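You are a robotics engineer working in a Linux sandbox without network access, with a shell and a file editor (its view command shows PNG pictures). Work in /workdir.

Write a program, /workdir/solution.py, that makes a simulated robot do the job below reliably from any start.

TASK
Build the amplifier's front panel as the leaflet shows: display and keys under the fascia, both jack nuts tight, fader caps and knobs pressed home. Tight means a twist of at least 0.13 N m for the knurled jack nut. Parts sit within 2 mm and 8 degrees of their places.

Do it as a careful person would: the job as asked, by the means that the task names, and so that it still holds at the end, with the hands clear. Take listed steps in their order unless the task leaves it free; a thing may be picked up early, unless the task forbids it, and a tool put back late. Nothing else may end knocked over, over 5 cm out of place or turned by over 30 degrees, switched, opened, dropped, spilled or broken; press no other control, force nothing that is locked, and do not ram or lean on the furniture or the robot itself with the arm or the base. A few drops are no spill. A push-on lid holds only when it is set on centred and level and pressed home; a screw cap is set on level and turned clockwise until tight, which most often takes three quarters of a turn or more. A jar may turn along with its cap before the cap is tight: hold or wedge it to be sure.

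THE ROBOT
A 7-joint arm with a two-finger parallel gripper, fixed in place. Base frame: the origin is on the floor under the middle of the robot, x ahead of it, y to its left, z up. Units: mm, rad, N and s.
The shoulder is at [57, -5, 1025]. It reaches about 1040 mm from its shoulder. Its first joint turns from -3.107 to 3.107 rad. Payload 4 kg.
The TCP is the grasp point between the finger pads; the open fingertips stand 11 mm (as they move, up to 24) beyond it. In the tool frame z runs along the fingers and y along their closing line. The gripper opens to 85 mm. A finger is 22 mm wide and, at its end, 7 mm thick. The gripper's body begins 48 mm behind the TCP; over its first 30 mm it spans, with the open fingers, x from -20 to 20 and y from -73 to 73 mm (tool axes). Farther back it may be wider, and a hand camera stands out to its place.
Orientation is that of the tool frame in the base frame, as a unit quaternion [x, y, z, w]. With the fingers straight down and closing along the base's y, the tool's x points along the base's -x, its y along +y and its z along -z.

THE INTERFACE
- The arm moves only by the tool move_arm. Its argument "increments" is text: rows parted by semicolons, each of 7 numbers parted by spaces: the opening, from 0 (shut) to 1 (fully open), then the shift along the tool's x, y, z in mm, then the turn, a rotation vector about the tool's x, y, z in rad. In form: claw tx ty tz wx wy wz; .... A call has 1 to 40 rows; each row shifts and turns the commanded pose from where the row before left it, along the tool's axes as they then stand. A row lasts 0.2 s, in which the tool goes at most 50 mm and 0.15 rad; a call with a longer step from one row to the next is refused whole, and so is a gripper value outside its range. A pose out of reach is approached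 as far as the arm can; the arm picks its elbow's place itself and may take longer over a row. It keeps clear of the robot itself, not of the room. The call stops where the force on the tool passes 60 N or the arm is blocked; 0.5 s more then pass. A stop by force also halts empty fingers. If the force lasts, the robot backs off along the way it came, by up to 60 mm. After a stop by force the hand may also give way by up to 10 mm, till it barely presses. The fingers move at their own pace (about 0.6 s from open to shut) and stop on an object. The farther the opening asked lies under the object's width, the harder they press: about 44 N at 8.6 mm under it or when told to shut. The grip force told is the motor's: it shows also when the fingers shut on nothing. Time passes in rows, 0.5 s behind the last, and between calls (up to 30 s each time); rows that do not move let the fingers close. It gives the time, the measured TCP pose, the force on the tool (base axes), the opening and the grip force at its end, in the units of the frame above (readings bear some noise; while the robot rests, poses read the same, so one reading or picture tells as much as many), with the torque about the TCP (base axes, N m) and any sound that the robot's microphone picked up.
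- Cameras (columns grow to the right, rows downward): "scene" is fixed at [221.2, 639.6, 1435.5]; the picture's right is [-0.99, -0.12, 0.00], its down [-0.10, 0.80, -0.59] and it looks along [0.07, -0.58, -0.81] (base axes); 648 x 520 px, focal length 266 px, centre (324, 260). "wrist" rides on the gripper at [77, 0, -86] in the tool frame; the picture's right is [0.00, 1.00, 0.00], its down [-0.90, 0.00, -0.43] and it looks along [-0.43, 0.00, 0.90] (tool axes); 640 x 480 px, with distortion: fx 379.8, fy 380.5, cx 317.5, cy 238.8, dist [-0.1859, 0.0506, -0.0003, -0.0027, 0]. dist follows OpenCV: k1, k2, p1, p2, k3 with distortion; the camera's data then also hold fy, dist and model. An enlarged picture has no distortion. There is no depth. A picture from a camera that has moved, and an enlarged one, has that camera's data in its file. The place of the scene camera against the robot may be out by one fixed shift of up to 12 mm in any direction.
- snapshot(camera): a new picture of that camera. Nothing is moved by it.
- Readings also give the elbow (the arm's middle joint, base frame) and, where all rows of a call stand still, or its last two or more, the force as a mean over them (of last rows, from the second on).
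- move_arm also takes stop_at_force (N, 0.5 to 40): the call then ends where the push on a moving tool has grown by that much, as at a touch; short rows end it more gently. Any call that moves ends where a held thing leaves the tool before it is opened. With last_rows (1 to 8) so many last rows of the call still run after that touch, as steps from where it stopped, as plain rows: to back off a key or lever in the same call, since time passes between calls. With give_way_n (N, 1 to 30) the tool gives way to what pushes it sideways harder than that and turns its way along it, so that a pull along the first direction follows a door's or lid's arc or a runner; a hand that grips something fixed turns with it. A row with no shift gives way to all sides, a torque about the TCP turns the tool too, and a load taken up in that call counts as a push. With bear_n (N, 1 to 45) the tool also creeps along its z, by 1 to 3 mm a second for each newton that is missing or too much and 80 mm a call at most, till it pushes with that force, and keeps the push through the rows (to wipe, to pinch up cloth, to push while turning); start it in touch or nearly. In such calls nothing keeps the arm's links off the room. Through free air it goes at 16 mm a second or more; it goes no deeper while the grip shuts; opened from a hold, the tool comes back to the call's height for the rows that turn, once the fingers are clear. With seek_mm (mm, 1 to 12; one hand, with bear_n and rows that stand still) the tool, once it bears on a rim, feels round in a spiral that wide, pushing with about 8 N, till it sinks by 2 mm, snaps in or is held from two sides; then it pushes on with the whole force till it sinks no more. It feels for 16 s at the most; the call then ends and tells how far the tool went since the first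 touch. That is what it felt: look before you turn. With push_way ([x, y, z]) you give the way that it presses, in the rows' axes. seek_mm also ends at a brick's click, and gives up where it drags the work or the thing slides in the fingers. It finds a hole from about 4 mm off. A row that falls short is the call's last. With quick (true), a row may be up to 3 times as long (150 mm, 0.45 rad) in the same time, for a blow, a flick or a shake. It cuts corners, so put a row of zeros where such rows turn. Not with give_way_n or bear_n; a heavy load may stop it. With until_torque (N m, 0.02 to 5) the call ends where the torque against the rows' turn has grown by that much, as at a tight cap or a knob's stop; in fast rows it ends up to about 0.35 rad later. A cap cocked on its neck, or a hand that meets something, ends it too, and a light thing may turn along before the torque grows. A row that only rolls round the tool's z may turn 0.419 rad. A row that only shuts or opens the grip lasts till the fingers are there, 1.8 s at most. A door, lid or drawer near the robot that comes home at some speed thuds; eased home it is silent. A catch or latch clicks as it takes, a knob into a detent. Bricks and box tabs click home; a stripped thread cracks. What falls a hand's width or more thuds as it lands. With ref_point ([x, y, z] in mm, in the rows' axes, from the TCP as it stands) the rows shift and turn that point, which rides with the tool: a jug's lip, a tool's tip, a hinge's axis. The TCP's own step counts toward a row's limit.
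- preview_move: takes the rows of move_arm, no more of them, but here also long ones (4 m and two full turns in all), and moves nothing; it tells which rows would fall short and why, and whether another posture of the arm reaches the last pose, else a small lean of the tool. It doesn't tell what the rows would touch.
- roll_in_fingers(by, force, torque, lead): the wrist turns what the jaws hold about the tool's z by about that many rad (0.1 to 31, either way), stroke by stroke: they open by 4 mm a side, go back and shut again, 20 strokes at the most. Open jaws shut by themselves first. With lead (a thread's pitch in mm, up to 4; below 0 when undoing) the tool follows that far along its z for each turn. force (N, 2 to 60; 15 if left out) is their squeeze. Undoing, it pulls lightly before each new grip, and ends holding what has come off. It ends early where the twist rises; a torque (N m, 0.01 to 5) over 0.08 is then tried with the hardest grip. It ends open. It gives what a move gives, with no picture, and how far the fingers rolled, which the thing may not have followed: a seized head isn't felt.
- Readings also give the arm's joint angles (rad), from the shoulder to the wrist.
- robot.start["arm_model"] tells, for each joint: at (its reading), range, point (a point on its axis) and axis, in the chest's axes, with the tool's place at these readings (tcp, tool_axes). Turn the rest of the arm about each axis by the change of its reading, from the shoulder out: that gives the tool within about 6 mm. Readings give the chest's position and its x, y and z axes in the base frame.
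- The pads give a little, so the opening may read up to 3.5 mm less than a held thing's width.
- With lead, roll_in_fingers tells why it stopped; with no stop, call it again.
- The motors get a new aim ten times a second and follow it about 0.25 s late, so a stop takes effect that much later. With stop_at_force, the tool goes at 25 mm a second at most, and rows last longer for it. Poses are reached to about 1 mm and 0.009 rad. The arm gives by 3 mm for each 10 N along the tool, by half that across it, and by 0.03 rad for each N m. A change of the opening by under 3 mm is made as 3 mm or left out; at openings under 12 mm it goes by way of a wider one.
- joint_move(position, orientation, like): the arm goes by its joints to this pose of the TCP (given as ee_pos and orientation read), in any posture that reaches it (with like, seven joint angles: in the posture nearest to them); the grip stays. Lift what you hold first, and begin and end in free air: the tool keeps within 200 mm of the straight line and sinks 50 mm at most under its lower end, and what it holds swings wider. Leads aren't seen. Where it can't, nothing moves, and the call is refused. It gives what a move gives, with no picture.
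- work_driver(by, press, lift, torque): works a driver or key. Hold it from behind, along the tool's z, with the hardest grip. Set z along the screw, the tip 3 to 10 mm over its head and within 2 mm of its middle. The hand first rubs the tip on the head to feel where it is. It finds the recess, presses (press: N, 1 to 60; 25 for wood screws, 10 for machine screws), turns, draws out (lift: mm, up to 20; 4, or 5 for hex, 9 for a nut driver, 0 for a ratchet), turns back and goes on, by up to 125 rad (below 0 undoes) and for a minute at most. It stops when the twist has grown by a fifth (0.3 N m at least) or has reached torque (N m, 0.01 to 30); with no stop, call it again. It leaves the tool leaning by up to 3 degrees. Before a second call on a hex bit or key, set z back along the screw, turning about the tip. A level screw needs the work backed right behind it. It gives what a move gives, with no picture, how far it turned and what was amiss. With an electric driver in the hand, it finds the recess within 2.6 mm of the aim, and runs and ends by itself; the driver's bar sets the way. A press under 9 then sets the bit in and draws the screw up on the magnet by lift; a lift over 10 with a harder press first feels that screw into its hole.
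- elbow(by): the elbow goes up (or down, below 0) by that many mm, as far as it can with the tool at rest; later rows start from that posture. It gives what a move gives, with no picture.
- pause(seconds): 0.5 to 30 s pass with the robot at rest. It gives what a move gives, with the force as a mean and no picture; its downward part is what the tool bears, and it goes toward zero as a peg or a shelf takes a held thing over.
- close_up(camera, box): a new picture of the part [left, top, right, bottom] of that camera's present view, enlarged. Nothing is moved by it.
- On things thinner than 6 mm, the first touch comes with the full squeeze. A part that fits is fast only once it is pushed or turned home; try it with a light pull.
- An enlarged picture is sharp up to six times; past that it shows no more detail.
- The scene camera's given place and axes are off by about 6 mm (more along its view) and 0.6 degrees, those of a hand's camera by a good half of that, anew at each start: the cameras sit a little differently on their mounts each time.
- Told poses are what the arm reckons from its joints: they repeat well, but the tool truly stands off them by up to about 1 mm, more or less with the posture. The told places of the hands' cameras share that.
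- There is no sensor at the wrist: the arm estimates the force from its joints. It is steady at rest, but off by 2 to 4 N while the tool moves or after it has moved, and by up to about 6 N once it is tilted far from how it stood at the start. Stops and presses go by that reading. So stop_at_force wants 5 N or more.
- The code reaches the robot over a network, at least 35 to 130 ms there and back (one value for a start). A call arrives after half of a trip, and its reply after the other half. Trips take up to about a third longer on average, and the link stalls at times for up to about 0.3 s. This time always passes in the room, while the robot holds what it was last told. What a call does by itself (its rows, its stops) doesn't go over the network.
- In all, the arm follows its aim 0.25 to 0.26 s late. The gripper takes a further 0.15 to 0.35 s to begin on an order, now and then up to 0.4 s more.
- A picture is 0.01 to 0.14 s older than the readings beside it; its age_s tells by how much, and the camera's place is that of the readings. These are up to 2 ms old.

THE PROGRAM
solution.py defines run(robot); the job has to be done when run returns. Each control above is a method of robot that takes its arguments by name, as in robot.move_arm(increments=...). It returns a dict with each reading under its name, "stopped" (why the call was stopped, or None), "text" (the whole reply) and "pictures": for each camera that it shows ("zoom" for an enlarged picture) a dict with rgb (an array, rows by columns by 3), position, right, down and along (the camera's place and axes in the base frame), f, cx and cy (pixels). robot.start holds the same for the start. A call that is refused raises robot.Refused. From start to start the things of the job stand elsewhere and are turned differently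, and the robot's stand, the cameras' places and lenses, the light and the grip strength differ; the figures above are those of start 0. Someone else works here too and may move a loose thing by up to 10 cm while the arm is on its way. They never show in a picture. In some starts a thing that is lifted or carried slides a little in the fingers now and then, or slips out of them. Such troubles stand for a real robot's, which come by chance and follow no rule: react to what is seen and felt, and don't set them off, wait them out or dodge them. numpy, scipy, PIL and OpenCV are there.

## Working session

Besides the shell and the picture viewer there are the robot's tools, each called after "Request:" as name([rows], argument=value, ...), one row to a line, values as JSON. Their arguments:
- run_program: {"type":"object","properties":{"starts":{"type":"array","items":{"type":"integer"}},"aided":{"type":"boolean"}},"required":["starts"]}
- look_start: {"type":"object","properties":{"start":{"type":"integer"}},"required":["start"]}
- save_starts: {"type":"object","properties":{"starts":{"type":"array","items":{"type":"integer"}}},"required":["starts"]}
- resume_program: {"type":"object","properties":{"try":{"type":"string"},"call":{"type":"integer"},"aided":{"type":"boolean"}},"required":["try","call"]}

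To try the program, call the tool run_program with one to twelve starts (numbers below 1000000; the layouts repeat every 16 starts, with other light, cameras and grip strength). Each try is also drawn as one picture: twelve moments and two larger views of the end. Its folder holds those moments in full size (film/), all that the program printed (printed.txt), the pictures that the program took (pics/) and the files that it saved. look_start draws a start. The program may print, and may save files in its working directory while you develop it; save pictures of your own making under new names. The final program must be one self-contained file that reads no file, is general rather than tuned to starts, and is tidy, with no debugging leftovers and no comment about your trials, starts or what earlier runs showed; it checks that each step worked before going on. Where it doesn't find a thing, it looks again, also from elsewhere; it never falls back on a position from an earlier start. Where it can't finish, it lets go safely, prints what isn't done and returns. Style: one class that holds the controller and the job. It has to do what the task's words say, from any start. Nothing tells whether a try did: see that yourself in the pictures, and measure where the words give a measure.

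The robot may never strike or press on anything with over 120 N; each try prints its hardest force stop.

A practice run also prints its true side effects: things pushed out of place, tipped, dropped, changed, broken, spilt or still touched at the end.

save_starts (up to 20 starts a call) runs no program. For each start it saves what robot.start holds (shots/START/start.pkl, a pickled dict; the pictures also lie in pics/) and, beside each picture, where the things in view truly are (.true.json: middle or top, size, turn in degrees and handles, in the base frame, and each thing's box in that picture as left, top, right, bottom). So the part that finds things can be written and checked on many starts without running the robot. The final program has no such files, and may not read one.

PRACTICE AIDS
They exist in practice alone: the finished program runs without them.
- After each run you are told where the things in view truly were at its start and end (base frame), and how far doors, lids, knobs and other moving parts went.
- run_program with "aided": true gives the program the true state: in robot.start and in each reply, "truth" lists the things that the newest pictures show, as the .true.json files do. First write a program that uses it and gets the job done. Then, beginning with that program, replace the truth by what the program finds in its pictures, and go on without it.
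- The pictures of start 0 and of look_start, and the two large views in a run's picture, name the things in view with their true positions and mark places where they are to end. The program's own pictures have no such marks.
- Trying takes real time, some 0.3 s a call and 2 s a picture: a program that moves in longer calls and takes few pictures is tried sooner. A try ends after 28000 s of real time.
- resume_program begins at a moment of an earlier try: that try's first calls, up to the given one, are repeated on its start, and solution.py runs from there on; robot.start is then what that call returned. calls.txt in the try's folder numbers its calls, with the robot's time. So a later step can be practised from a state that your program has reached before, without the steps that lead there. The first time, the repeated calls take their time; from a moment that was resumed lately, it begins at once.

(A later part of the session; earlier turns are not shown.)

Request:
run_program(starts=[1128,1129,1130,1131,1136,1137,1138,1139,1140,1141,1142,1143], aided=true)

```text
start 1128: the program ran to its end; ended at 1402 s after 880 calls; force stops 1, the hardest at 67 N; side effects: none; picture: runs/034_start1128/film.png
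truly, at the start (base frame, mm): fascia plate middle [441.0, -183.0, 766.0], turned -85.0 degrees; display module middle [277.0, -6.0, 753.0], turned -42.0 degrees; key cap middle [563.0, 139.0, 758.0], turned -90.0 degrees; key cap middle [567.0, 89.0, 758.0], turned -85.0 degrees; key cap middle [572.0, 39.0, 758.0], turned -80.0 degrees; key cap middle [510.0, 109.0, 758.0], turned -90.0 degrees; key cap middle [515.0, 59.0, 758.0], turned -85.0 degrees; knurled jack nut middle [424.0, 117.0, 753.0], turned -85.0 degrees; knurled jack nut middle [418.0, 59.0, 753.0], turned -1.0 degrees; fader cap middle [337.0, -82.0, 756.0], turned -89.0 degrees; fader cap middle [342.0, -137.0, 756.0], turned -85.0 degrees; fader cap middle [340.0, -165.0, 756.0], turned -132.0 degrees; fader cap middle [339.0, -256.0, 756.0], turned -163.0 degrees; fader cap middle [356.0, -301.0, 756.0], turned -85.0 degrees; tone knob middle [536.0, -401.0, 758.0], turned -85.0 degrees; tone knob middle [522.0, -467.0, 758.0], turned -85.0 degrees
truly, at the end (base frame, mm): fascia plate middle [572.0, -172.0, 802.0], turned -85.0 degrees; display module middle [586.0, -96.0, 783.0], turned -85.0 degrees; key cap middle [582.0, -46.0, 787.0], turned -175.0 degrees; key cap middle [542.0, -92.0, 787.0], turned -85.0 degrees; key cap middle [544.0, -118.0, 787.0], turned -85.0 degrees; key cap middle [547.0, -144.0, 787.0], turned -175.0 degrees; key cap middle [549.0, -170.0, 787.0], turned -175.0 degrees; knurled jack nut middle [539.0, -58.0, 792.0], turned -127.0 degrees; knurled jack nut middle [560.0, -289.0, 792.0], turned -53.0 degrees; fader cap middle [605.0, -240.0, 796.0], turned -85.0 degrees; fader cap middle [589.0, -169.0, 796.0], turned -85.0 degrees; fader cap middle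 [586.0, -193.0, 796.0], turned 95.0 degrees; fader cap middle [595.0, -217.0, 796.0], turned 95.0 degrees; fader cap middle [595.0, -144.0, 796.0], turned -85.0 degrees; tone knob middle [552.0, -200.0, 799.0], turned -69.0 degrees; tone knob middle [554.0, -229.0, 799.0], turned -100.0 degrees
The front panel is built.

start 1129: the program ran to its end; ended at 1230 s after 806 calls; force stops 0; side effects: none; picture: runs/034_start1129/film.png
truly, at the start (base frame, mm): fascia plate middle [622.0, 138.0, 766.0], turned -47.0 degrees; display module middle [403.0, 172.0, 753.0], turned 29.0 degrees; key cap middle [518.0, 466.0, 758.0], turned -52.0 degrees; key cap middle [553.0, 430.0, 758.0], turned -47.0 degrees; key cap middle [606.0, 395.0, 758.0], turned 82.0 degrees; key cap middle [506.0, 419.0, 758.0], turned -163.0 degrees; key cap middle [551.0, 378.0, 758.0], turned 50.0 degrees; knurled jack nut middle [421.0, 343.0, 753.0], turned -171.0 degrees; knurled jack nut middle [468.0, 316.0, 753.0], turned -47.0 degrees; fader cap middle [480.0, 177.0, 756.0], turned 132.0 degrees; fader cap middle [511.0, 143.0, 756.0], turned -74.0 degrees; fader cap middle [554.0, 94.0, 756.0], turned -21.0 degrees; fader cap middle [591.0, 33.0, 756.0], turned -51.0 degrees; fader cap middle [629.0, -7.0, 756.0], turned -47.0 degrees; tone knob middle [831.0, 26.0, 758.0], turned -47.0 degrees; tone knob middle [861.0, -35.0, 758.0], turned -47.0 degrees
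truly, at the end (base frame, mm): fascia plate middle [718.0, 227.0, 802.0], turned -47.0 degrees; display module middle [683.0, 296.0, 783.0], turned -47.0 degrees; key cap middle [648.0, 333.0, 787.0], turned -136.0 degrees; key cap middle [645.0, 272.0, 787.0], turned -47.0 degrees; key cap middle [663.0, 253.0, 787.0], turned -47.0 degrees; key cap middle [681.0, 234.0, 787.0], turned 133.0 degrees; key cap middle [699.0, 215.0, 787.0], turned -47.0 degrees; knurled jack nut middle [622.0, 297.0, 792.0], turned 162.0 degrees; knurled jack nut middle [781.0, 128.0, 792.0], turned -105.0 degrees; fader cap middle [730.0, 240.0, 796.0], turned 133.0 degrees; fader cap middle [742.0, 220.0, 796.0], turned 133.0 degrees; fader cap middle [764.0, 207.0, 796.0], turned -47.0 degrees; fader cap middle [786.0, 195.0, 796.0], turned -47.0 degrees; fader cap middle [719.0, 263.0, 796.0], turned -47.0 degrees; tone knob middle [719.0, 193.0, 799.0], turned -46.0 degrees; tone knob middle [740.0, 172.0, 799.0], turned -61.0 degrees
The front panel is built.

start 1130: the program ran to its end; ended at 1122 s after 749 calls; force stops 0; side effects: none; picture: runs/034_start1130/film.png
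truly, at the start (base frame, mm): fascia plate middle [373.0, -329.0, 766.0], turned -96.0 degrees; display module middle [376.0, -7.0, 758.0], turned 99.0 degrees; key cap middle [555.0, -37.0, 758.0], turned -101.0 degrees; key cap middle [550.0, -86.0, 758.0], turned -96.0 degrees; key cap middle [544.0, -136.0, 758.0], turned -91.0 degrees; key cap middle [498.0, -56.0, 758.0], turned -101.0 degrees; key cap middle [501.0, -108.0, 758.0], turned -7.0 degrees; knurled jack nut middle [415.0, -32.0, 753.0], turned -96.0 degrees; knurled jack nut middle [408.0, -96.0, 753.0], turned -96.0 degrees; fader cap middle [290.0, -209.0, 756.0], turned -100.0 degrees; fader cap middle [284.0, -264.0, 756.0], turned -96.0 degrees; fader cap middle [278.0, -319.0, 756.0], turned -92.0 degrees; fader cap middle [272.0, -373.0, 756.0], turned -100.0 degrees; fader cap middle [267.0, -428.0, 756.0], turned -96.0 degrees; tone knob middle [423.0, -561.0, 758.0], turned -96.0 degrees; tone knob middle [396.0, -623.0, 758.0], turned -96.0 degrees
truly, at the end (base frame, mm): fascia plate middle [502.0, -344.0, 802.0], turned -96.0 degrees; display module middle [532.0, -272.0, 783.0], turned -96.0 degrees; key cap middle [538.0, -222.0, 787.0], turned 174.0 degrees; key cap middle [489.0, -259.0, 787.0], turned -96.0 degrees; key cap middle [487.0, -285.0, 787.0], turned -96.0 degrees; key cap middle [484.0, -311.0, 787.0], turned 173.0 degrees; key cap middle [481.0, -337.0, 787.0], turned -96.0 degrees; knurled jack nut middle [468.0, -456.0, 792.0], turned -157.0 degrees; knurled jack nut middle [493.0, -226.0, 792.0], turned -124.0 degrees; fader cap middle [520.0, -344.0, 796.0], turned -96.0 degrees; fader cap middle [513.0, -368.0, 796.0], turned -97.0 degrees; fader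 cap middle [517.0, -392.0, 796.0], turned -96.0 degrees; fader cap middle [522.0, -417.0, 796.0], turned -96.0 degrees; fader cap middle [531.0, -321.0, 796.0], turned -97.0 degrees; tone knob middle [478.0, -367.0, 799.0], turned -82.0 degrees; tone knob middle [474.0, -397.0, 799.0], turned -96.0 degrees
The front panel is built.

start 1131: the program ran to its end; ended at 1170 s after 796 calls; force stops 0; side effects: none; picture: runs/034_start1131/film.png
truly, at the start (base frame, mm): fascia plate middle [560.0, 258.0, 766.0], turned -41.0 degrees; display module middle [419.0, 392.0, 758.0], turned 56.0 degrees; key cap middle [424.0, 575.0, 758.0], turned -46.0 degrees; key cap middle [462.0, 542.0, 758.0], turned -41.0 degrees; key cap middle [407.0, 517.0, 758.0], turned -46.0 degrees; key cap middle [445.0, 484.0, 758.0], turned -41.0 degrees; knurled jack nut middle [349.0, 460.0, 753.0], turned -79.0 degrees; knurled jack nut middle [389.0, 420.0, 753.0], turned -41.0 degrees; fader cap middle [423.0, 276.0, 756.0], turned 23.0 degrees; fader cap middle [444.0, 244.0, 756.0], turned 104.0 degrees; fader cap middle [481.0, 237.0, 756.0], turned -141.0 degrees; tone knob middle [779.0, 167.0, 758.0], turned -41.0 degrees; tone knob middle [815.0, 110.0, 758.0], turned -41.0 degrees; tone knob middle [738.0, 97.0, 758.0], turned -41.0 degrees; volume knob middle [843.0, 211.0, 759.0], turned -41.0 degrees; blue job board middle [583.0, 285.0, 749.0], turned -41.0 degrees
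truly, at the end (base frame, mm): fascia plate middle [646.0, 356.0, 802.0], turned -41.0 degrees; display module middle [605.0, 421.0, 783.0], turned -41.0 degrees; key cap middle [567.0, 454.0, 787.0], turned -131.0 degrees; key cap middle [570.0, 393.0, 787.0], turned -41.0 degrees; key cap middle [589.0, 376.0, 787.0], turned -41.0 degrees; key cap middle [609.0, 359.0, 787.0], turned -131.0 degrees; key cap middle [629.0, 342.0, 787.0], turned -131.0 degrees; knurled jack nut middle [719.0, 264.0, 792.0], turned -138.0 degrees; knurled jack nut middle [544.0, 416.0, 792.0], turned -72.0 degrees; fader cap middle [718.0, 331.0, 796.0], turned -41.0 degrees; fader cap middle [695.0, 341.0, 796.0], turned -41.0 degrees; fader cap middle [672.0, 351.0, 796.0], turned 139.0 degrees; fader cap middle [657.0, 371.0, 796.0], turned 139.0 degrees; fader cap middle [644.0, 392.0, 796.0], turned -41.0 degrees; tone knob middle [651.0, 323.0, 799.0], turned -41.0 degrees; tone knob middle [674.0, 303.0, 799.0], turned -56.0 degrees
The front panel is built.

start 1136: the program ran to its end; ended at 1437 s after 886 calls; force stops 0; side effects: none; picture: runs/034_start1136/film.png
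truly, at the start (base frame, mm): fascia plate middle [499.0, 289.0, 766.0], turned -39.0 degrees; display module middle [319.0, 229.0, 749.0], turned 131.0 degrees; key cap middle [368.0, 612.0, 758.0], turned 7.0 degrees; key cap middle [393.0, 570.0, 758.0], turned -39.0 degrees; key cap middle [432.0, 538.0, 758.0], turned -34.0 degrees; key cap middle [339.0, 543.0, 758.0], turned -44.0 degrees; key cap middle [400.0, 518.0, 758.0], turned -86.0 degrees; knurled jack nut middle [273.0, 487.0, 753.0], turned -39.0 degrees; knurled jack nut middle [324.0, 446.0, 753.0], turned -39.0 degrees; fader cap middle [354.0, 311.0, 756.0], turned -3.0 degrees; fader cap middle [384.0, 283.0, 756.0], turned -75.0 degrees; fader cap middle [439.0, 215.0, 756.0], turned -35.0 degrees; fader cap middle [481.0, 181.0, 756.0], turned -43.0 degrees; fader cap middle [524.0, 146.0, 756.0], turned -39.0 degrees; tone knob middle [721.0, 204.0, 758.0], turned -39.0 degrees; tone knob middle [758.0, 148.0, 758.0], turned -39.0 degrees
truly, at the end (base frame, mm): fascia plate middle [582.0, 391.0, 802.0], turned -39.0 degrees; display module middle [538.0, 454.0, 783.0], turned -39.0 degrees; key cap middle [500.0, 486.0, 787.0], turned -129.0 degrees; key cap middle [504.0, 425.0, 787.0], turned -39.0 degrees; key cap middle [524.0, 409.0, 787.0], turned -39.0 degrees; key cap middle [545.0, 392.0, 787.0], turned -129.0 degrees; key cap middle [565.0, 376.0, 787.0], turned 141.0 degrees; knurled jack nut middle [658.0, 300.0, 792.0], turned -98.0 degrees; knurled jack nut middle [478.0, 447.0, 792.0], turned -67.0 degrees; fader cap middle [608.0, 386.0, 796.0], turned -39.0 degrees; fader cap middle [592.0, 405.0, 796.0], turned 141.0 degrees; fader cap middle [631.0, 376.0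, 796.0], turned -39.0 degrees; fader cap middle [654.0, 367.0, 796.0], turned -39.0 degrees; fader cap middle [579.0, 426.0, 796.0], turned -40.0 degrees; tone knob middle [588.0, 357.0, 799.0], turned -39.0 degrees; tone knob middle [611.0, 338.0, 799.0], turned -54.0 degrees
The front panel is built.

start 1137: the program ran to its end; ended at 1311 s after 851 calls; force stops 0; side effects: none; picture: runs/034_start1137/film.png
truly, at the start (base frame, mm): fascia plate middle [544.0, 237.0, 766.0], turned -40.0 degrees; display module middle [291.0, 271.0, 752.0], turned 126.0 degrees; key cap middle [402.0, 551.0, 758.0], turned -45.0 degrees; key cap middle [440.0, 519.0, 758.0], turned -40.0 degrees; key cap middle [386.0, 492.0, 758.0], turned -45.0 degrees; knurled jack nut middle [379.0, 387.0, 753.0], turned 72.0 degrees; fader cap middle [386.0, 254.0, 756.0], turned 59.0 degrees; fader cap middle [428.0, 214.0, 756.0], turned -23.0 degrees; fader cap middle [483.0, 164.0, 756.0], turned -36.0 degrees; fader cap middle [525.0, 129.0, 756.0], turned -44.0 degrees; fader cap middle [568.0, 94.0, 756.0], turned -40.0 degrees; tone knob middle [765.0, 151.0, 758.0], turned -40.0 degrees; tone knob middle [785.0, 97.0, 758.0], turned 142.0 degrees; tone knob middle [725.0, 80.0, 758.0], turned -40.0 degrees; volume knob middle [828.0, 196.0, 759.0], turned -40.0 degrees; blue job board middle [566.0, 264.0, 749.0], turned -40.0 degrees
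truly, at the end (base frame, mm): fascia plate middle [629.0, 338.0, 802.0], turned -40.0 degrees; display module middle [586.0, 402.0, 783.0], turned -40.0 degrees; key cap middle [547.0, 434.0, 787.0], turned -130.0 degrees; key cap middle [551.0, 373.0, 787.0], turned -130.0 degrees; key cap middle [571.0, 357.0, 787.0], turned -130.0 degrees; key cap middle [591.0, 340.0, 787.0], turned -130.0 degrees; key cap middle [611.0, 323.0, 787.0], turned 140.0 degrees; knurled jack nut middle [525.0, 395.0, 792.0], turned -83.0 degrees; knurled jack nut middle [703.0, 246.0, 792.0], turned 28.0 degrees; fader cap middle [654.0, 333.0, 796.0], turned -40.0 degrees; fader cap middle [677.0, 323.0, 796.0], turned -40.0 degrees; fader cap middle [701.0, 314.0, 796.0], turned -40.0 degrees; fader cap middle [639.0, 352.0, 796.0], turned -40.0 degrees; fader cap middle [626.0, 374.0, 796.0], turned -40.0 degrees; tone knob middle [634.0, 304.0, 799.0], turned -24.0 degrees; tone knob middle [657.0, 285.0, 799.0], turned 129.0 degrees
The front panel is built.

start 1138: the program ran to its end; ended at 1389 s after 896 calls; force stops 1, the hardest at 71 N; side effects: none; picture: runs/034_start1138/film.png
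truly, at the start (base frame, mm): fascia plate middle [312.0, 455.0, 766.0], turned 2.0 degrees; display module middle [-50.0, 437.0, 753.0], turned 45.0 degrees; key cap middle [24.0, 540.0, 758.0], turned -3.0 degrees; key cap middle [74.0, 542.0, 758.0], turned 2.0 degrees; fader cap middle [220.0, 361.0, 756.0], turned -16.0 degrees; fader cap middle [260.0, 358.0, 756.0], turned 2.0 degrees; fader cap middle [303.0, 365.0, 756.0], turned -86.0 degrees; fader cap middle [370.0, 362.0, 756.0], turned -2.0 degrees; fader cap middle [425.0, 364.0, 756.0], turned 2.0 degrees; tone knob middle [534.0, 538.0, 758.0], turned 2.0 degrees; tone knob middle [600.0, 520.0, 758.0], turned 2.0 degrees; tone knob middle [552.0, 458.0, 758.0], turned 2.0 degrees; volume knob middle [551.0, 613.0, 759.0], turned 2.0 degrees; blue job board middle [310.0, 490.0, 749.0], turned 2.0 degrees; control board middle [307.0, 585.0, 776.0], turned 2.0 degrees
truly, at the end (base frame, mm): fascia plate middle [306.0, 586.0, 802.0], turned 2.0 degrees; display module middle [233.0, 605.0, 783.0], turned 2.0 degrees; key cap middle [182.0, 603.0, 787.0], turned -88.0 degrees; key cap middle [226.0, 561.0, 787.0], turned 2.0 degrees; key cap middle [252.0, 562.0, 787.0], turned 2.0 degrees; key cap middle [278.0, 563.0, 787.0], turned -89.0 degrees; key cap middle [304.0, 564.0, 787.0], turned -88.0 degrees; knurled jack nut middle [424.0, 568.0, 792.0], turned -40.0 degrees; knurled jack nut middle [192.0, 560.0, 792.0], turned 35.0 degrees; fader cap middle [281.0, 611.0, 796.0], turned 2.0 degrees; fader cap middle [306.0, 604.0, 796.0], turned 2.0 degrees; fader cap middle [330.0, 600.0, 796.0], turned -178.0 degrees; fader cap middle [353.0, 607.0, 796.0], turned 2.0 degrees; fader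 cap middle [377.0, 616.0, 796.0], turned 2.0 degrees; tone knob middle [334.0, 565.0, 799.0], turned 9.0 degrees; tone knob middle [364.0, 566.0, 799.0], turned -1.0 degrees
The front panel is built.

start 1139: the program ran to its end; ended at 1546 s after 911 calls; force stops 1, the hardest at 60 N; side effects: none; picture: runs/034_start1139/film.png
truly, at the start (base frame, mm): fascia plate middle [607.0, 174.0, 766.0], turned -44.0 degrees; display module middle [542.0, 551.0, 747.0], turned 103.0 degrees; key cap middle [498.0, 487.0, 758.0], turned 8.0 degrees; key cap middle [524.0, 462.0, 758.0], turned -44.0 degrees; key cap middle [560.0, 427.0, 758.0], turned -39.0 degrees; key cap middle [448.0, 446.0, 758.0], turned -3.0 degrees; key cap middle [504.0, 405.0, 758.0], turned -44.0 degrees; knurled jack nut middle [399.0, 405.0, 753.0], turned 112.0 degrees; knurled jack nut middle [445.0, 344.0, 753.0], turned -44.0 degrees; fader cap middle [462.0, 182.0, 756.0], turned -48.0 degrees; fader cap middle [501.0, 143.0, 756.0], turned -44.0 degrees; fader cap middle [531.0, 118.0, 756.0], turned -104.0 degrees; fader cap middle [581.0, 67.0, 756.0], turned -48.0 degrees; fader cap middle [620.0, 29.0, 756.0], turned -44.0 degrees; tone knob middle [821.0, 72.0, 758.0], turned -44.0 degrees; tone knob middle [854.0, 12.0, 758.0], turned -44.0 degrees
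truly, at the end (base frame, mm): fascia plate middle [698.0, 267.0, 802.0], turned -44.0 degrees; display module middle [660.0, 334.0, 783.0], turned -44.0 degrees; key cap middle [624.0, 369.0, 787.0], turned -44.0 degrees; key cap middle [624.0, 308.0, 787.0], turned 46.0 degrees; key cap middle [642.0, 290.0, 787.0], turned -44.0 degrees; key cap middle [661.0, 272.0, 787.0], turned -134.0 degrees; key cap middle [680.0, 254.0, 787.0], turned -134.0 degrees; knurled jack nut middle [766.0, 171.0, 792.0], turned 58.0 degrees; knurled jack nut middle [599.0, 332.0, 792.0], turned -69.0 degrees; fader cap middle [768.0, 238.0, 796.0], turned 136.0 degrees; fader cap middle [745.0, 249.0, 796.0], turned -45.0 degrees; fader cap middle [723.0, 261.0, 796.0], turned 136.0 degrees; fader cap middle [710.0, 281.0, 796.0], turned -44.0 degrees; fader cap middle [698.0, 303.0, 796.0], turned -44.0 degrees; tone knob middle [701.0, 233.0, 799.0], turned -43.0 degrees; tone knob middle [723.0, 213.0, 799.0], turned -60.0 degrees
The front panel is built.

start 1140: the program ran to its end; ended at 1221 s after 812 calls; force stops 0; side effects: none; picture: runs/034_start1140/film.png
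truly, at the start (base frame, mm): fascia plate middle [581.0, 187.0, 766.0], turned -47.0 degrees; display module middle [370.0, 185.0, 747.0], turned -39.0 degrees; key cap middle [480.0, 517.0, 758.0], turned -52.0 degrees; key cap middle [514.0, 480.0, 758.0], turned -47.0 degrees; key cap middle [548.0, 443.0, 758.0], turned -42.0 degrees; key cap middle [457.0, 461.0, 758.0], turned -52.0 degrees; key cap middle [492.0, 406.0, 758.0], turned 148.0 degrees; knurled jack nut middle [385.0, 414.0, 753.0], turned -47.0 degrees; knurled jack nut middle [429.0, 367.0, 753.0], turned -47.0 degrees; fader cap middle [436.0, 203.0, 756.0], turned -51.0 degrees; fader cap middle [474.0, 163.0, 756.0], turned -47.0 degrees; fader cap middle [511.0, 123.0, 756.0], turned -43.0 degrees; fader cap middle [548.0, 82.0, 756.0], turned -51.0 degrees; fader cap middle [566.0, 48.0, 756.0], turned -157.0 degrees; tone knob middle [789.0, 73.0, 758.0], turned -47.0 degrees; tone knob middle [830.0, -2.0, 758.0], turned 22.0 degrees
truly, at the end (base frame, mm): fascia plate middle [678.0, 276.0, 802.0], turned -47.0 degrees; display module middle [643.0, 345.0, 783.0], turned -47.0 degrees; key cap middle [609.0, 382.0, 787.0], turned -137.0 degrees; key cap middle [605.0, 321.0, 787.0], turned -47.0 degrees; key cap middle [623.0, 302.0, 787.0], turned -47.0 degrees; key cap middle [641.0, 283.0, 787.0], turned -137.0 degrees; key cap middle [658.0, 264.0, 787.0], turned 43.0 degrees; knurled jack nut middle [740.0, 176.0, 792.0], turned -107.0 degrees; knurled jack nut middle [582.0, 346.0, 792.0], turned -74.0 degrees; fader cap middle [679.0, 312.0, 796.0], turned -47.0 degrees; fader cap middle [702.0, 268.0, 796.0], turned -47.0 degrees; fader cap middle [690.0, 289.0,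 796.0], turned -47.0 degrees; fader cap middle [746.0, 243.0, 796.0], turned -47.0 degrees; fader cap middle [724.0, 255.0, 796.0], turned 133.0 degrees; tone knob middle [679.0, 242.0, 799.0], turned -46.0 degrees; tone knob middle [699.0, 220.0, 799.0], turned 8.0 degrees
The front panel is built.

start 1141: the program ran to its end; ended at 1093 s after 763 calls; force stops 0; side effects: none; picture: runs/034_start1141/film.png
truly, at the start (base frame, mm): fascia plate middle [529.0, 132.0, 766.0], turned -51.0 degrees; display module middle [383.0, 434.0, 758.0], turned 31.0 degrees; key cap middle [448.0, 466.0, 758.0], turned -56.0 degrees; key cap middle [480.0, 428.0, 758.0], turned -51.0 degrees; key cap middle [512.0, 389.0, 758.0], turned -46.0 degrees; key cap middle [422.0, 412.0, 758.0], turned -56.0 degrees; key cap middle [453.0, 374.0, 758.0], turned -51.0 degrees; knurled jack nut middle [346.0, 370.0, 753.0], turned -51.0 degrees; knurled jack nut middle [380.0, 334.0, 753.0], turned 22.0 degrees; fader cap middle [386.0, 156.0, 756.0], turned -55.0 degrees; fader cap middle [421.0, 114.0, 756.0], turned -51.0 degrees; fader cap middle [456.0, 71.0, 756.0], turned -47.0 degrees; fader cap middle [491.0, 29.0, 756.0], turned -55.0 degrees; fader cap middle [519.0, 5.0, 756.0], turned 154.0 degrees; tone knob middle [730.0, 6.0, 758.0], turned -51.0 degrees; tone knob middle [756.0, -57.0, 758.0], turned -51.0 degrees
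truly, at the end (base frame, mm): fascia plate middle [630.0, 215.0, 802.0], turned -50.0 degrees; display module middle [600.0, 286.0, 783.0], turned -50.0 degrees; key cap middle [568.0, 324.0, 787.0], turned -141.0 degrees; key cap middle [561.0, 264.0, 787.0], turned -51.0 degrees; key cap middle [578.0, 244.0, 787.0], turned -51.0 degrees; key cap middle [594.0, 224.0, 787.0], turned -141.0 degrees; key cap middle [611.0, 204.0, 787.0], turned -141.0 degrees; knurled jack nut middle [540.0, 290.0, 792.0], turned -92.0 degrees; knurled jack nut middle [687.0, 111.0, 792.0], turned -20.0 degrees; fader cap middle [635.0, 251.0, 796.0], turned -51.0 degrees; fader cap middle [644.0, 227.0, 796.0], turned -51.0 degrees; fader cap middle [655.0, 205.0, 796.0], turned -50.0 degrees; fader cap middle [697.0, 178.0, 796.0], turned -50.0 degrees; fader cap middle [676.0, 191.0, 796.0], turned 130.0 degrees; tone knob middle [630.0, 181.0, 799.0], turned -36.0 degrees; tone knob middle [649.0, 158.0, 799.0], turned -50.0 degrees
The front panel is built.

start 1142: the program ran to its end; ended at 1178 s after 773 calls; force stops 0; side effects: none; picture: runs/034_start1142/film.png
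truly, at the start (base frame, mm): fascia plate middle [318.0, 400.0, 766.0], turned -6.0 degrees; display module middle [108.0, 304.0, 758.0], turned -156.0 degrees; key cap middle [27.0, 583.0, 758.0], turned -11.0 degrees; key cap middle [76.0, 578.0, 758.0], turned -6.0 degrees; key cap middle [126.0, 572.0, 758.0], turned -1.0 degrees; key cap middle [45.0, 526.0, 758.0], turned -11.0 degrees; key cap middle [79.0, 517.0, 758.0], turned 81.0 degrees; knurled jack nut middle [21.0, 443.0, 753.0], turned -6.0 degrees; knurled jack nut middle [86.0, 436.0, 753.0], turned -6.0 degrees; fader cap middle [198.0, 317.0, 756.0], turned -10.0 degrees; fader cap middle [253.0, 311.0, 756.0], turned -6.0 degrees; fader cap middle [307.0, 305.0, 756.0], turned -2.0 degrees; fader cap middle [362.0, 299.0, 756.0], turned -10.0 degrees; fader cap middle [417.0, 293.0, 756.0], turned -6.0 degrees; tone knob middle [550.0, 449.0, 758.0], turned -6.0 degrees; tone knob middle [605.0, 429.0, 758.0], turned 80.0 degrees
truly, at the end (base frame, mm): fascia plate middle [333.0, 529.0, 802.0], turned -7.0 degrees; display module middle [262.0, 559.0, 783.0], turned -6.0 degrees; key cap middle [212.0, 564.0, 787.0], turned -96.0 degrees; key cap middle [249.0, 516.0, 787.0], turned -6.0 degrees; key cap middle [275.0, 513.0, 787.0], turned -6.0 degrees; key cap middle [301.0, 510.0, 787.0], turned 174.0 degrees; key cap middle [327.0, 507.0, 787.0], turned -6.0 degrees; knurled jack nut middle [446.0, 494.0, 792.0], turned -65.0 degrees; knurled jack nut middle [215.0, 520.0, 792.0], turned -37.0 degrees; fader cap middle [334.0, 547.0, 796.0], turned -7.0 degrees; fader cap middle [357.0, 539.0, 796.0], turned -7.0 degrees; fader cap middle [407.0, 549.0, 796.0], turned -7.0 degrees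; fader cap middle [382.0, 543.0, 796.0], turned -7.0 degrees; fader cap middle [311.0, 557.0, 796.0], turned -6.0 degrees; tone knob middle [357.0, 504.0, 799.0], turned 9.0 degrees; tone knob middle [386.0, 501.0, 799.0], turned 63.0 degrees
The front panel is built.

start 1143: the program ran to its end; ended at 1159 s after 797 calls; force stops 0; side effects: none; picture: runs/034_start1143/film.png
truly, at the start (base frame, mm): fascia plate middle [564.0, 163.0, 766.0], turned -42.0 degrees; display module middle [358.0, 157.0, 753.0], turned -70.0 degrees; key cap middle [432.0, 481.0, 758.0], turned -47.0 degrees; key cap middle [469.0, 448.0, 758.0], turned -42.0 degrees; key cap middle [507.0, 415.0, 758.0], turned -37.0 degrees; key cap middle [414.0, 424.0, 758.0], turned -47.0 degrees; key cap middle [451.0, 391.0, 758.0], turned -42.0 degrees; knurled jack nut middle [346.0, 370.0, 753.0], turned -42.0 degrees; knurled jack nut middle [377.0, 337.0, 753.0], turned -75.0 degrees; fader cap middle [433.0, 156.0, 756.0], turned -116.0 degrees; fader cap middle [483.0, 128.0, 756.0], turned 128.0 degrees; fader cap middle [500.0, 92.0, 756.0], turned -38.0 degrees; fader cap middle [542.0, 56.0, 756.0], turned -46.0 degrees; tone knob middle [782.0, 70.0, 758.0], turned -42.0 degrees; tone knob middle [817.0, 12.0, 758.0], turned -42.0 degrees; tone knob middle [740.0, 0.0, 758.0], turned -42.0 degrees
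truly, at the end (base frame, mm): fascia plate middle [651.0, 260.0, 802.0], turned -42.0 degrees; display module middle [610.0, 326.0, 783.0], turned -42.0 degrees; key cap middle [573.0, 360.0, 787.0], turned -132.0 degrees; key cap middle [575.0, 299.0, 787.0], turned -42.0 degrees; key cap middle [594.0, 281.0, 787.0], turned -42.0 degrees; key cap middle [614.0, 264.0, 787.0], turned -132.0 degrees; key cap middle [633.0, 247.0, 787.0], turned -132.0 degrees; knurled jack nut middle [723.0, 167.0, 792.0], turned -83.0 degrees; knurled jack nut middle [549.0, 321.0, 792.0], turned -102.0 degrees; fader cap middle [722.0, 234.0, 796.0], turned 138.0 degrees; fader cap middle [649.0, 297.0, 796.0], turned 138.0 degrees; fader cap middle [662.0, 275.0, 796.0], turned -42.0 degrees; fader cap middle [676.0, 255.0, 796.0], turned -41.0 degrees; fader cap middle [699.0, 244.0, 796.0], turned -42.0 degrees; tone knob middle [655.0, 227.0, 799.0], turned -7.0 degrees; tone knob middle [678.0, 207.0, 799.0], turned -55.0 degrees
The front panel is built.
```

```bash
cd /workdir; python dev/brief.py 034 | cut -c1-420; grep -A1 "passed its limit" runs/034*/notes.txt | cut -c1-330; grep -h "^cal" runs/034*/notes.txt
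```

```text
#### 034_start1128
0 display c32: d.88 t.81 g22.0 [** call 48 move_arm stopped in row 10: the held thing left the tool; the commanded pose is now the measured one w 0.0 [468.6, -68.6, 872.4]] ~ SURVEY new.96 new.47 new.09 ~ d.68 [no plan] plan14.00 t.75 g22.0 h.50/53 p2.7/4 d.73 [no plan] plan10.30 ~ t.76 g66.1 [** call 109 move_arm stopped in row 27: the held thing left the tool; the commanded pose is now the measured one w 53.6 [412.
6 fascia c343: g7.5 p0.6/9 ~ s.92 SURVEY
7 nut c398: t.64 g17.7 h.61/46 PANEL.57 p5.8/14 Tno T6: T6: (-127.0,792.0) (-127.0,792.0) chk.79/-0.1
17 volume c830: t.80 g31.6 h.32/18 [SLID] PANEL.56 p7.0/3 p2.4/20 chk.77/1.8 p1.7/27! chk.55/0.7
#### 034_start1129
6 fascia c207: g7.5 p0.6/8 s.91 SURVEY
17 volume c749: t.59 g32.0 h.72/23 p7.3/1 p1.5/20 chk.58/0.6 p3.9/31! chk.65/-0.2
#### 034_start1130
6 fascia c198: g7.6 p0.6/8 s.86 SURVEY
17 volume c697: t.80 g31.7 h.59/33 p7.7/-1 p1.3/18 chk.61/1.0 p1.4/26! chk.68/-0.1
#### 034_start1131
6 fascia c207: g7.6 p0.6/9 s.92 SURVEY
7 nut c257: t.80 g18.0 h.57/43 PANEL.58 p6.0/12 T4: T3: (-72.0,792.0) (-73.0,792.0) chk.83/-0.5
16 red c708: t.88 g18.0 h.72/58 PANEL.57 p7.9/1 p0.3/19! chk.76/0.6
17 volume c744: t.52 g31.6 h.70/35 p7.4/4 p1.8/19 chk.69/1.6 p2.9/25! chk.72/-0.1
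#### 034_start1136
0 display c32: d.63 [no plan] plan12.76 t.72 g66.0 h.61/74 p1.0/4 d.74 [no plan] plan12.49 t.64 g22.0 h.49/51 [SLID] p0.7/4 d.60 [no plan] plan10.46 ~ t.87 g66.0 h.70/85 p0.4/5 ~ d.67 [no plan] plan9.40 t.90 g66.0 h.89/98 p0.5/5 d.70 [no plan] plan6.82 ~ t.74 g66.0 h.74/102 p0.6/5 ~ d.85 plan2.19 t.53 g66.0 h.61/84 p4.7/20 chk.61/5.0 p0.8/21! chk.75/0.2
6 fascia c356: g7.5 p0.3/9 s.94 SURVEY
17 volume c835: t.72 g31.6 h.67/36 p7.8/3 p1.5/19 chk.67/1.4 p1.6/28! chk.75/0.4
#### 034_start1137
0 display c32: d.80 [no plan] plan5.48 t.80 g66.0 h.68/106 p0.8/5 d.68 plan2.23 t.97 g66.0 h.68/94 p3.7/18 chk.73/4.4 p1.7/22! chk.73/0.2
6 fascia c257: g7.7 p0.2/8 s.94 SURVEY
7 nut c307: t.73 g17.5 h.53/39 PANEL.56 p5.6/2 T3: Tno T2: T3: (-83.0,792.0) (-83.0,792.0) chk.86/-0.1
11 fader c548: t.99 g16.1 [** call 558 move_arm stopped in row 4: the held thing left the tool; the commanded pose is now the measured one w 0.0 [500.7, 178.7, 874.5]] SURVEY new.24 ~ tum.33/2.77 t1.00 g16.1 h.86/74 p3.2/-1 p0.3/20! PANEL.55 chk.70/0.5
17 volume c793: t.71 g31.7 h.50/26 p7.4/0 p1.1/20 chk.87/2.4 p3.0/30! chk.73/0.5
#### 034_start1138
0 display c32: [astray [ 1.43 0.35 -5.01 10.56 -61.77 0.44] [1.365] ~ [** REFUSED joint_move it found no way there; nothing moved] [astray [ 14.5 1.23 -32.35 5.95 -34.66 -1.37] [1.21] d.86 t.94 g22.1 h.79/97 p4.4/14 p0.6/14! ~ chk.75/0.2
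6 fascia c209: g7.6 p0.3/8 s.94 SURVEY
14 blue c591: t.81 g18.0 [** call 604 move_arm stopped in row 5: the held thing left the tool; the commanded pose is now the measured one w 0.0 [496.9, 540.2, 874.2]] SURVEY new.95 new.03 ~ tum.70/1.58 [no plan] plan6.41 [astray [ 10.79 -1.96 -5.22 9.68 -40.1 1.14] [1.408] ~ [astray [-9.78 2.06 10.26 -8.34 36.41 2.81] [1.122,] [astray [ 11.69 -2.75 -5.06 10.07 -29.11 5.5 ] [1.2] t.79 [astray [ 16.11 -4.51 -7.53 23.5 
15 green c748: t.74 g18.0 h.79/66 p7.1/1 p0.5/30 chk.84/2.0 p1.0/31! chk.85/1.0
17 volume c840: t.76 g31.9 h.45/24 p7.8/-1 p1.4/19 PANEL.58 chk.59/1.5 ~ p1.5/25! chk.71/0.3
#### 034_start1139
0 display c32: d.72 [no plan] plan9.75 t.76 g66.0 h.83/91 p-0.5/10 ~ d.73 [no plan] plan6.80 t.84 g66.0 [** call 71 move_arm stopped in row 17: the held thing left the tool; the commanded pose is now the measured one heard: thud w 0.0 [456.8, 275.0, 874.0] SURVEY new.98 new.81 new.07 ~ d.74 [no plan] plan11.54 t.58 g66.0 h.53/64 p-0.6/4 d.73 [no plan] plan6.00 ~ t.54 g66.0 h.38/45 [SLID] p-1.2/5 ~ d.71 plan2.29 t.81 
6 fascia c329: g7.7 p0.1/8 s.94 SURVEY
17 volume c861: t.78 g31.2 h.61/27 p7.5/0 p1.3/19 chk.64/0.8 p1.8/18! chk.71/-0.8
#### 034_start1140
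0 display c32: d.72 [no plan] plan8.35 t.81 g66.0 h.79/123 p-0.0/4 d.80 [no plan] plan6.72 ~ t.86 g66.0 h.70/96 p0.7/6 d.82 plan2.22 t.83 g66.0 h.59/82 p3.9/13 chk.62/4.4 p1.2/10! chk.73/0.5
6 fascia c275: g7.5 p0.3/8 s.93 SURVEY
17 volume c757: t.80 g31.6 h.53/26 p7.7/-1 p1.6/19 chk.62/0.7 p1.4/30! chk.64/-0.1
#### 034_start1141
6 fascia c206: g7.4 p0.4/10 ~ s.93 SURVEY
17 volume c712: t.74 g31.6 h.44/24 p5.7/1 p1.8/19 chk.62/1.1 p0.6/24! chk.80/0.5
#### 034_start1142
0 display c32: d.88 t.79 g66.1 h.68/94 p4.2/14 chk.80/4.7 p0.6/14! chk.77/0.2
6 fascia c225: g7.6 p0.3/8 s.95 SURVEY
17 volume c720: t.68 g32.0 h.59/33 p7.6/2 p1.8/19 chk.87/1.8 p2.1/32 [HARD True] [astray [-0.62 0.41 11.69 -6.37 -0.07 6.29] [1.086,] chk.62/-0.3
#### 034_start1143
1 blue c63: t.76 g13.9 h.68/50 [SLID] p1.4/4 p0.1/12! chk.66/0.3
6 fascia c204: g7.6 [** call 214 move_arm stopped in row 6: the held thing left the tool; the commanded pose is now the measured one w 0.0 [435.4, 245.0, 864.3]] s.51 SURVEY s.58 ~ SURVEY g7.6 p0.2/9 ~ s.93 SURVEY
17 volume c745: t.62 g31.9 h.46/24 p7.4/1 p1.6/18 chk.61/1.2 p1.0/30! chk.68/0.2
runs/034_start1128/notes.txt:  ** call 113 move_arm stopped in row 2: the force on the tool passed its limit at 67 N (the readings are from after the stop); the commanded pose is now the measured one w 0.0 [417.9, -469.4, 789.2]
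runs/034_start1128/notes.txt-  astray [ -5.92   3.6  -15.98 -10.85  -7.91   6.77] [-0.759, 1.122, -0.344, 1.112, 0.939, 1.389, 0.768]
--
runs/034_start1138/notes.txt:  ** call 635 move_arm stopped in row 2: the force on the tool passed its limit at 71 N (the readings are from after the stop); the commanded pose is now the measured one w 29.5 [560.6, 520.9, 815.6]
runs/034_start1138/notes.txt-  astray [ 20.59  -4.1   -7.28   1.54 -27.17  14.2 ] [1.267, 1.417, 0.407, 0.555, 0.632, 1.396, -1.878]
--
runs/034_start1139/notes.txt:  ** call 185 move_arm stopped in row 3: the force on the tool passed its limit at 60 N (the readings are from after the stop); the commanded pose is now the measured one w 0.0 [660.6, 334.7, 815.1]
runs/034_start1139/notes.txt-  push 0.1,-0.9,8.6 F0,0,0 | -0.1,0.3,6.6 F0,-0,-1 | 0.3,0.2,4.8 F-0,-0,-1 | 0.2,0.5,4.3 F-1,-1,2 | 0.2,0.5,4.3 F-1,-2,4 | 0.1,0.6,4.3 F-1,-2,7 | 0.1,0.6,4.3 F-2,-4,12 | 0.0,0.5,4.3 F-1,-5,16 | 0.0,0.5,4.2 F-1,-7,21
cal 0.91 cal 0.96 cal 0.89 cal 0.97 cal 0.96 cal 0.97 cal 0.94 cal 0.94 [ 570.55 -171.81  748.09    0.      0.    -84.99] [-0.81 -0.46 -4.88  1.61 -6.39  2.19]
cal 0.93 cal 0.97 cal 0.96 cal 0.96 cal 0.95 cal 0.96 cal 0.97 cal 0.98 [716.63 227.91 747.3    0.     0.   -46.6 ] [-2.94 -0.25 -2.28 -3.15  3.1   5.  ]
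cal 0.92 cal 0.93 cal 0.92 cal 0.99 cal 0.94 cal 0.94 cal 0.92 cal 0.95 [ 502.58 -342.72  748.71   -0.     -0.    -96.19] [-1.56 -0.84 -5.22 -1.83 -3.34 -1.88]
cal 0.94 cal 0.95 cal 0.94 cal 0.97 cal 0.97 cal 0.96 cal 0.92 cal 0.93 [645.78 355.99 748.04   0.     0.   -41.21] [-0.63  1.29 -0.52 -4.   -2.15 -1.18]
cal 0.94 cal 0.94 cal 0.94 cal 0.97 cal 0.97 cal 0.96 cal 0.95 cal 0.94 [581.2  389.63 748.56   0.     0.   -39.41] [-1.45  1.77 -6.47  3.02 -0.3   4.28]
cal 0.97 cal 0.94 cal 0.94 cal 0.96 cal 0.96 cal 0.98 cal 0.96 cal 0.94 [629.25 336.38 748.68   0.     0.   -40.  ] [-0.08  2.17  7.67 -0.45 -6.17  7.76]
cal 0.95 cal 0.94 cal 0.91 cal 0.97 cal 0.95 cal 0.97 cal 0.96 cal 0.93 [306.31 584.73 748.78   0.     0.     1.92] [ 0.74 -1.23 -9.77  0.82  2.12 -8.11]
cal 0.96 cal 0.90 cal 0.92 cal 0.97 cal 0.95 cal 0.97 cal 0.93 cal 0.93 [698.21 266.96 748.9    0.     0.   -43.97] [ 1.21 -6.52 -3.41 -0.53  3.04 -9.09]
cal 0.94 cal 0.94 cal 0.94 cal 0.97 cal 0.96 cal 0.96 cal 0.94 cal 0.93 [676.58 275.13 747.42   0.     0.   -47.26] [-0.16 -2.95 -3.    0.84 -2.58 -1.83]
cal 0.95 cal 0.94 cal 0.90 cal 0.97 cal 0.96 cal 0.97 cal 0.94 cal 0.93 [629.46 213.04 748.88   0.     0.   -50.7 ] [ 2.1   3.45 -9.42  3.19 -1.65  3.77]
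cal 0.95 cal 0.94 cal 0.92 cal 0.97 cal 0.97 cal 0.98 cal 0.96 cal 0.93 [332.66 528.82 748.56   0.     0.    -6.43] [-0.75 -2.14 -4.8  -4.39 -3.6  -2.46]
cal 0.96 cal 0.95 cal 0.90 cal 0.97 cal 0.97 cal 0.98 cal 0.96 cal 0.94 [650.24 260.11 748.89   0.     0.   -41.84] [ 1.08 -0.78 -2.52 -0.67 -5.83  4.13]
```

```bash
cd /workdir; sed -n '/== 0 /,/== 1 /p' runs/034_start1128/notes.txt | grep -v "^stock\|fits\|^fascia" | cut -c1-250; sed -n 1,400p runs/034_start1128/joints.txt | awk '$1>=103 && $1<=117' | cut -d' ' -f1,2,4-; sed -n 104,117p runs/034_start1128/calls.txt
```

```text
== 0 display call 32 log 7 t 48.9 cpu 7
display 0.88 [-189.71 -275.39   -2.68    7.93   -8.96   43.28]
  plan 1.63 22 lean 0.25 0.44 roll -0.02 -0.86 tip [-1.69  0.    7.55] to [-74.   22.   28.4]
  take 0.81 [-0.22 -0.46 -0.02]
  grip 22.0 [-0.42 -0.    0.65 -0.    1.87 -0.  ] [-0.9, -2.7, 0.5]
  ** call 48 move_arm stopped in row 10: the held thing left the tool; the commanded pose is now the measured one w 0.0 [468.6, -68.6, 872.4]
  posture [-0.62  0.15 -0.85 -0.02  1.17 -0.12 -1.09]
  newcomer 0.96 [-111.  -81.]
  newcomer 0.47 [-190.5 -276. ]
  newcomer 0.09 [-115.5 -279. ]
  posture [-0.68  0.12 -0.83 -0.02  1.29 -0.15 -1.29]
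display 0.68 [-112.1   -83.39   24.93 -152.93  -63.81    4.42]
  no plan
  plan 14.00 22 lean 0.25 0.00 roll 0.21 -0.02 tip [ 6.   0.  14.7] to [ 287. -192.   17.]
  take 0.75 [-0.48 -0.32 -0.01]
  grip 22.0 [ 0.37 -0.    0.22 -0.   -4.25 -0.  ] [-0.5, 0.0, 0.7]
  held 0.50/53 0.52/55 0.66/70 [-0.05 -0.    0.09 -1.66  0.38 -3.36]
  push 0.9,0.1,2.9 F0,0,0 | 0.4,0.2,2.7 F1,1,2 | 0.2,0.1,2.7 F-0,1,4
display 0.73 [ 286.33 -191.87   19.   -172.48  -45.77    0.53]
  no plan
  plan 10.30 66 lean 0.93 0.65 roll -2.36 0.90 tip [0.   3.44 9.  ] to [ 282.65 -184.47   10.62]
  posture [ 0.41  0.25  1.22  0.03 -1.14 -0.16  0.63]
  take 0.76 [-0.66  0.18 -0.  ]
  grip 66.1 [ 0.6   0.   -0.09  0.   -4.53 -0.  ] [-0.3, -4.7, 1.3]
  ** call 109 move_arm stopped in row 27: the held thing left the tool; the commanded pose is now the measured one w 53.6 [412.5, -468.3, 794.2]
  held 0.19/18 0.19/17 0.23/21 [ 0.09  0.09  0.08 -3.57  0.68  5.3 ]
  astray [ -8.13   1.67 -16.05  -6.06  -8.77   7.15] [-0.77, 1.122, -0.361, 1.115, 0.951, 1.401, 0.764]
  astray [ -7.8    1.87 -15.8   -4.88 -13.53  12.8 ] [-0.764, 1.131, -0.354, 1.101, 0.946, 1.408, 0.763]
  ** call 113 move_arm stopped in row 2: the force on the tool passed its limit at 67 N (the readings are from after the stop); the commanded pose is now the measured one w 0.0 [417.9, -469.4, 789.2]
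  astray [ -5.92   3.6  -15.98 -10.85  -7.91   6.77] [-0.759, 1.122, -0.344, 1.112, 0.939, 1.389, 0.768]
  push 0.6,6.2,19.3 F0,0,0 | 0.5,6.0,19.3 F0,4,3 | -0.4,-2.7,6.5 F-0,2,-13 | -1.1,-1.3,5.4 F-1,-0,-11 | -1.1,-1.2,5.4 F-5,-2,-7 | -1.0,-1.1,5.4 F-7,-4,-3 | -1.0,-1.1,5.3 F-9,-6,0 | -0.8,-1.0,5.3 F-12,-8,5
  astray [ 6.44 -3.82 16.31  8.62  8.05 -6.38] [-0.778, 1.105, -0.335, 1.143, 0.918, 1.379, 0.792]
  posture [-0.53  0.26 -0.98 -0.02  1.05 -0.22 -0.82]
display 0.72 [ 297.33 -212.85   18.87 -174.19  -40.21    0.65]
  no plan
  plan 10.34 66 lean 0.94 0.65 roll -2.35 0.90 tip [0.   3.44 9.  ] to [ 282.65 -184.47   10.62]
  posture [ 0.39  0.22  1.16  0.03 -1.07 -0.16  0.58]
  take 0.86 [-0.41 -0.07  0.01]
  grip 66.1 [ 0.24  0.   -0.54  0.    5.53  0.  ] [-0.1, -3.1, 0.3]
  held 0.51/62 0.54/66 0.61/75 [ 0.57  0.2   0.9   0.88 -0.85  0.74]
  push -0.1,0.3,2.7 F0,0,0 | 0.2,0.2,1.3 F1,1,2 | 0.2,0.3,1.2 F1,2,5
  posture [-0.56  0.31 -1.07 -0.02  1.19 -0.2  -0.93]
display 0.67 [ 284.26 -186.12   11.57  -28.17  107.65 -113.44]
  plan 4.31 66 lean 1.17 0.35 roll 2.39 -2.34 tip [-0.   -6.45  6.33] to [-74.   22.   28.4]
  take 0.75 [0.17 0.54 0.02]
  grip 66.1 [ 0.06 -0.   -0.18  0.   -0.93 -0.  ] [-0.9, 2.7, -2.1]
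  posture [ 0.42  0.06  0.63  0.02 -0.72  0.26  0.62]
  held 0.73/109 0.73/109 0.76/115 [ 0.01  0.04  0.02 -1.53 -1.35  3.02]
  panel 0.79 175 [-0.33 -0.41  0.2  -0.13  1.7  -0.81]
  push 0.3,-0.3,12.2 F0,0,0 | 0.3,0.1,9.6 F-0,-1,0 | -0.2,0.1,7.9 F1,-0,0 | -0.4,-0.0,7.4 F-1,-1,2 | -0.3,0.3,6.7 F0,-1,4 | -0.3,0.3,6.5 F-2,-2,8 | -0.2,0.3,5.8 F-2,-4,13 | 0.1,0.1,4.4 F-2,-5,20
  panel 0.76 115 [0.34 0.39 0.25 0.07 1.   0.2 ]
  check 0.72 [-0.11 -0.03  4.52  1.02 -1.93 -3.79]
  push -0.1,-0.3,8.8 F0,0,0 | 0.4,-0.3,7.1 F-1,2,-1 | 0.3,-0.6,5.9 F-1,0,2 | 0.3,-0.5,5.8 F-2,-2,7 | 0.3,-0.6,5.6 F-2,-5,14 | 0.3,-0.5,5.3 F-3,-5,20 | -0.0,-0.4,1.0 F-2,-4,18!
  panel 0.80 122 [0.1  0.14 0.25 0.16 0.85 0.02]
  check 0.75 [-0.18 -0.11  0.19  2.42 -2.05  0.22]
== 1 blue key call 205 log 44 t 425.7 cpu 157
103 226.9 -0.407 1.222 0.302 1.007 0.572 1.389 -2.21 413.3 -467.8 800.8 77.1 1.1 -3.4 0.6
105 227.9 -0.41 1.237 0.298 1.004 0.565 1.377 -2.21 412.6 -467.5 789.3 77.1 0.7 -4.8 -0.2
106 229.6 -0.412 1.269 0.3 1.002 0.559 1.349 -2.231 412.1 -467.8 768.7 77.1 -0.4 -4.5 0.3
107 231.5 -0.412 1.269 0.3 1.002 0.557 1.349 -2.231 412.2 -467.7 768.8 66.1 -0.3 -4.7 1.3
108 232.6 -0.407 1.223 0.307 1.018 0.557 1.368 -2.208 412.1 -467.4 793.7 66.1 0.1 -3.6 -0.4
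109 238.8 -0.787 1.11 -0.375 1.122 0.944 1.405 0.778 412.5 -468.3 794.2 53.6 0.5 -4.5 0.6
111 240.2 -0.77 1.122 -0.361 1.115 0.951 1.401 0.764 416.7 -467.9 789.7 0.0 -0.3 5.0 27.7
112 241.1 -0.764 1.131 -0.354 1.101 0.946 1.408 0.763 416.9 -468.0 789.3 0.0 -1.6 12.4 53.7
113 242.0 -0.757 1.131 -0.342 1.096 0.937 1.407 0.77 417.9 -469.4 789.2 0.0 0.9 -2.1 3.6
114 242.9 -0.759 1.122 -0.344 1.112 0.939 1.389 0.768 419.2 -468.5 788.3 0.0 3.2 0.4 25.9
115 244.1 -0.761 1.117 -0.342 1.126 0.942 1.377 0.761 419.0 -468.4 788.3 0.0 7.4 0.3 28.9
116 245.2 -0.771 1.127 -0.339 1.148 0.946 1.356 0.754 410.3 -468.3 775.5 0.0 5.4 0.9 12.9
117 246.2 -0.771 1.129 -0.34 1.147 0.944 1.354 0.754 411.6 -467.5 774.4 0.0 3.1 1.4 14.9
104 226.9 s close_up
105 227.9 s move_arm
106 229.6 s move_arm
107 231.5 s move_arm
108 232.6 s move_arm
109 238.8 s move_arm
110 238.8 s close_up
111 240.2 s move_arm
112 241.1 s move_arm
113 242.0 s move_arm
114 242.9 s move_arm
115 244.1 s move_arm
116 245.2 s move_arm
117 246.2 s move_arm
```

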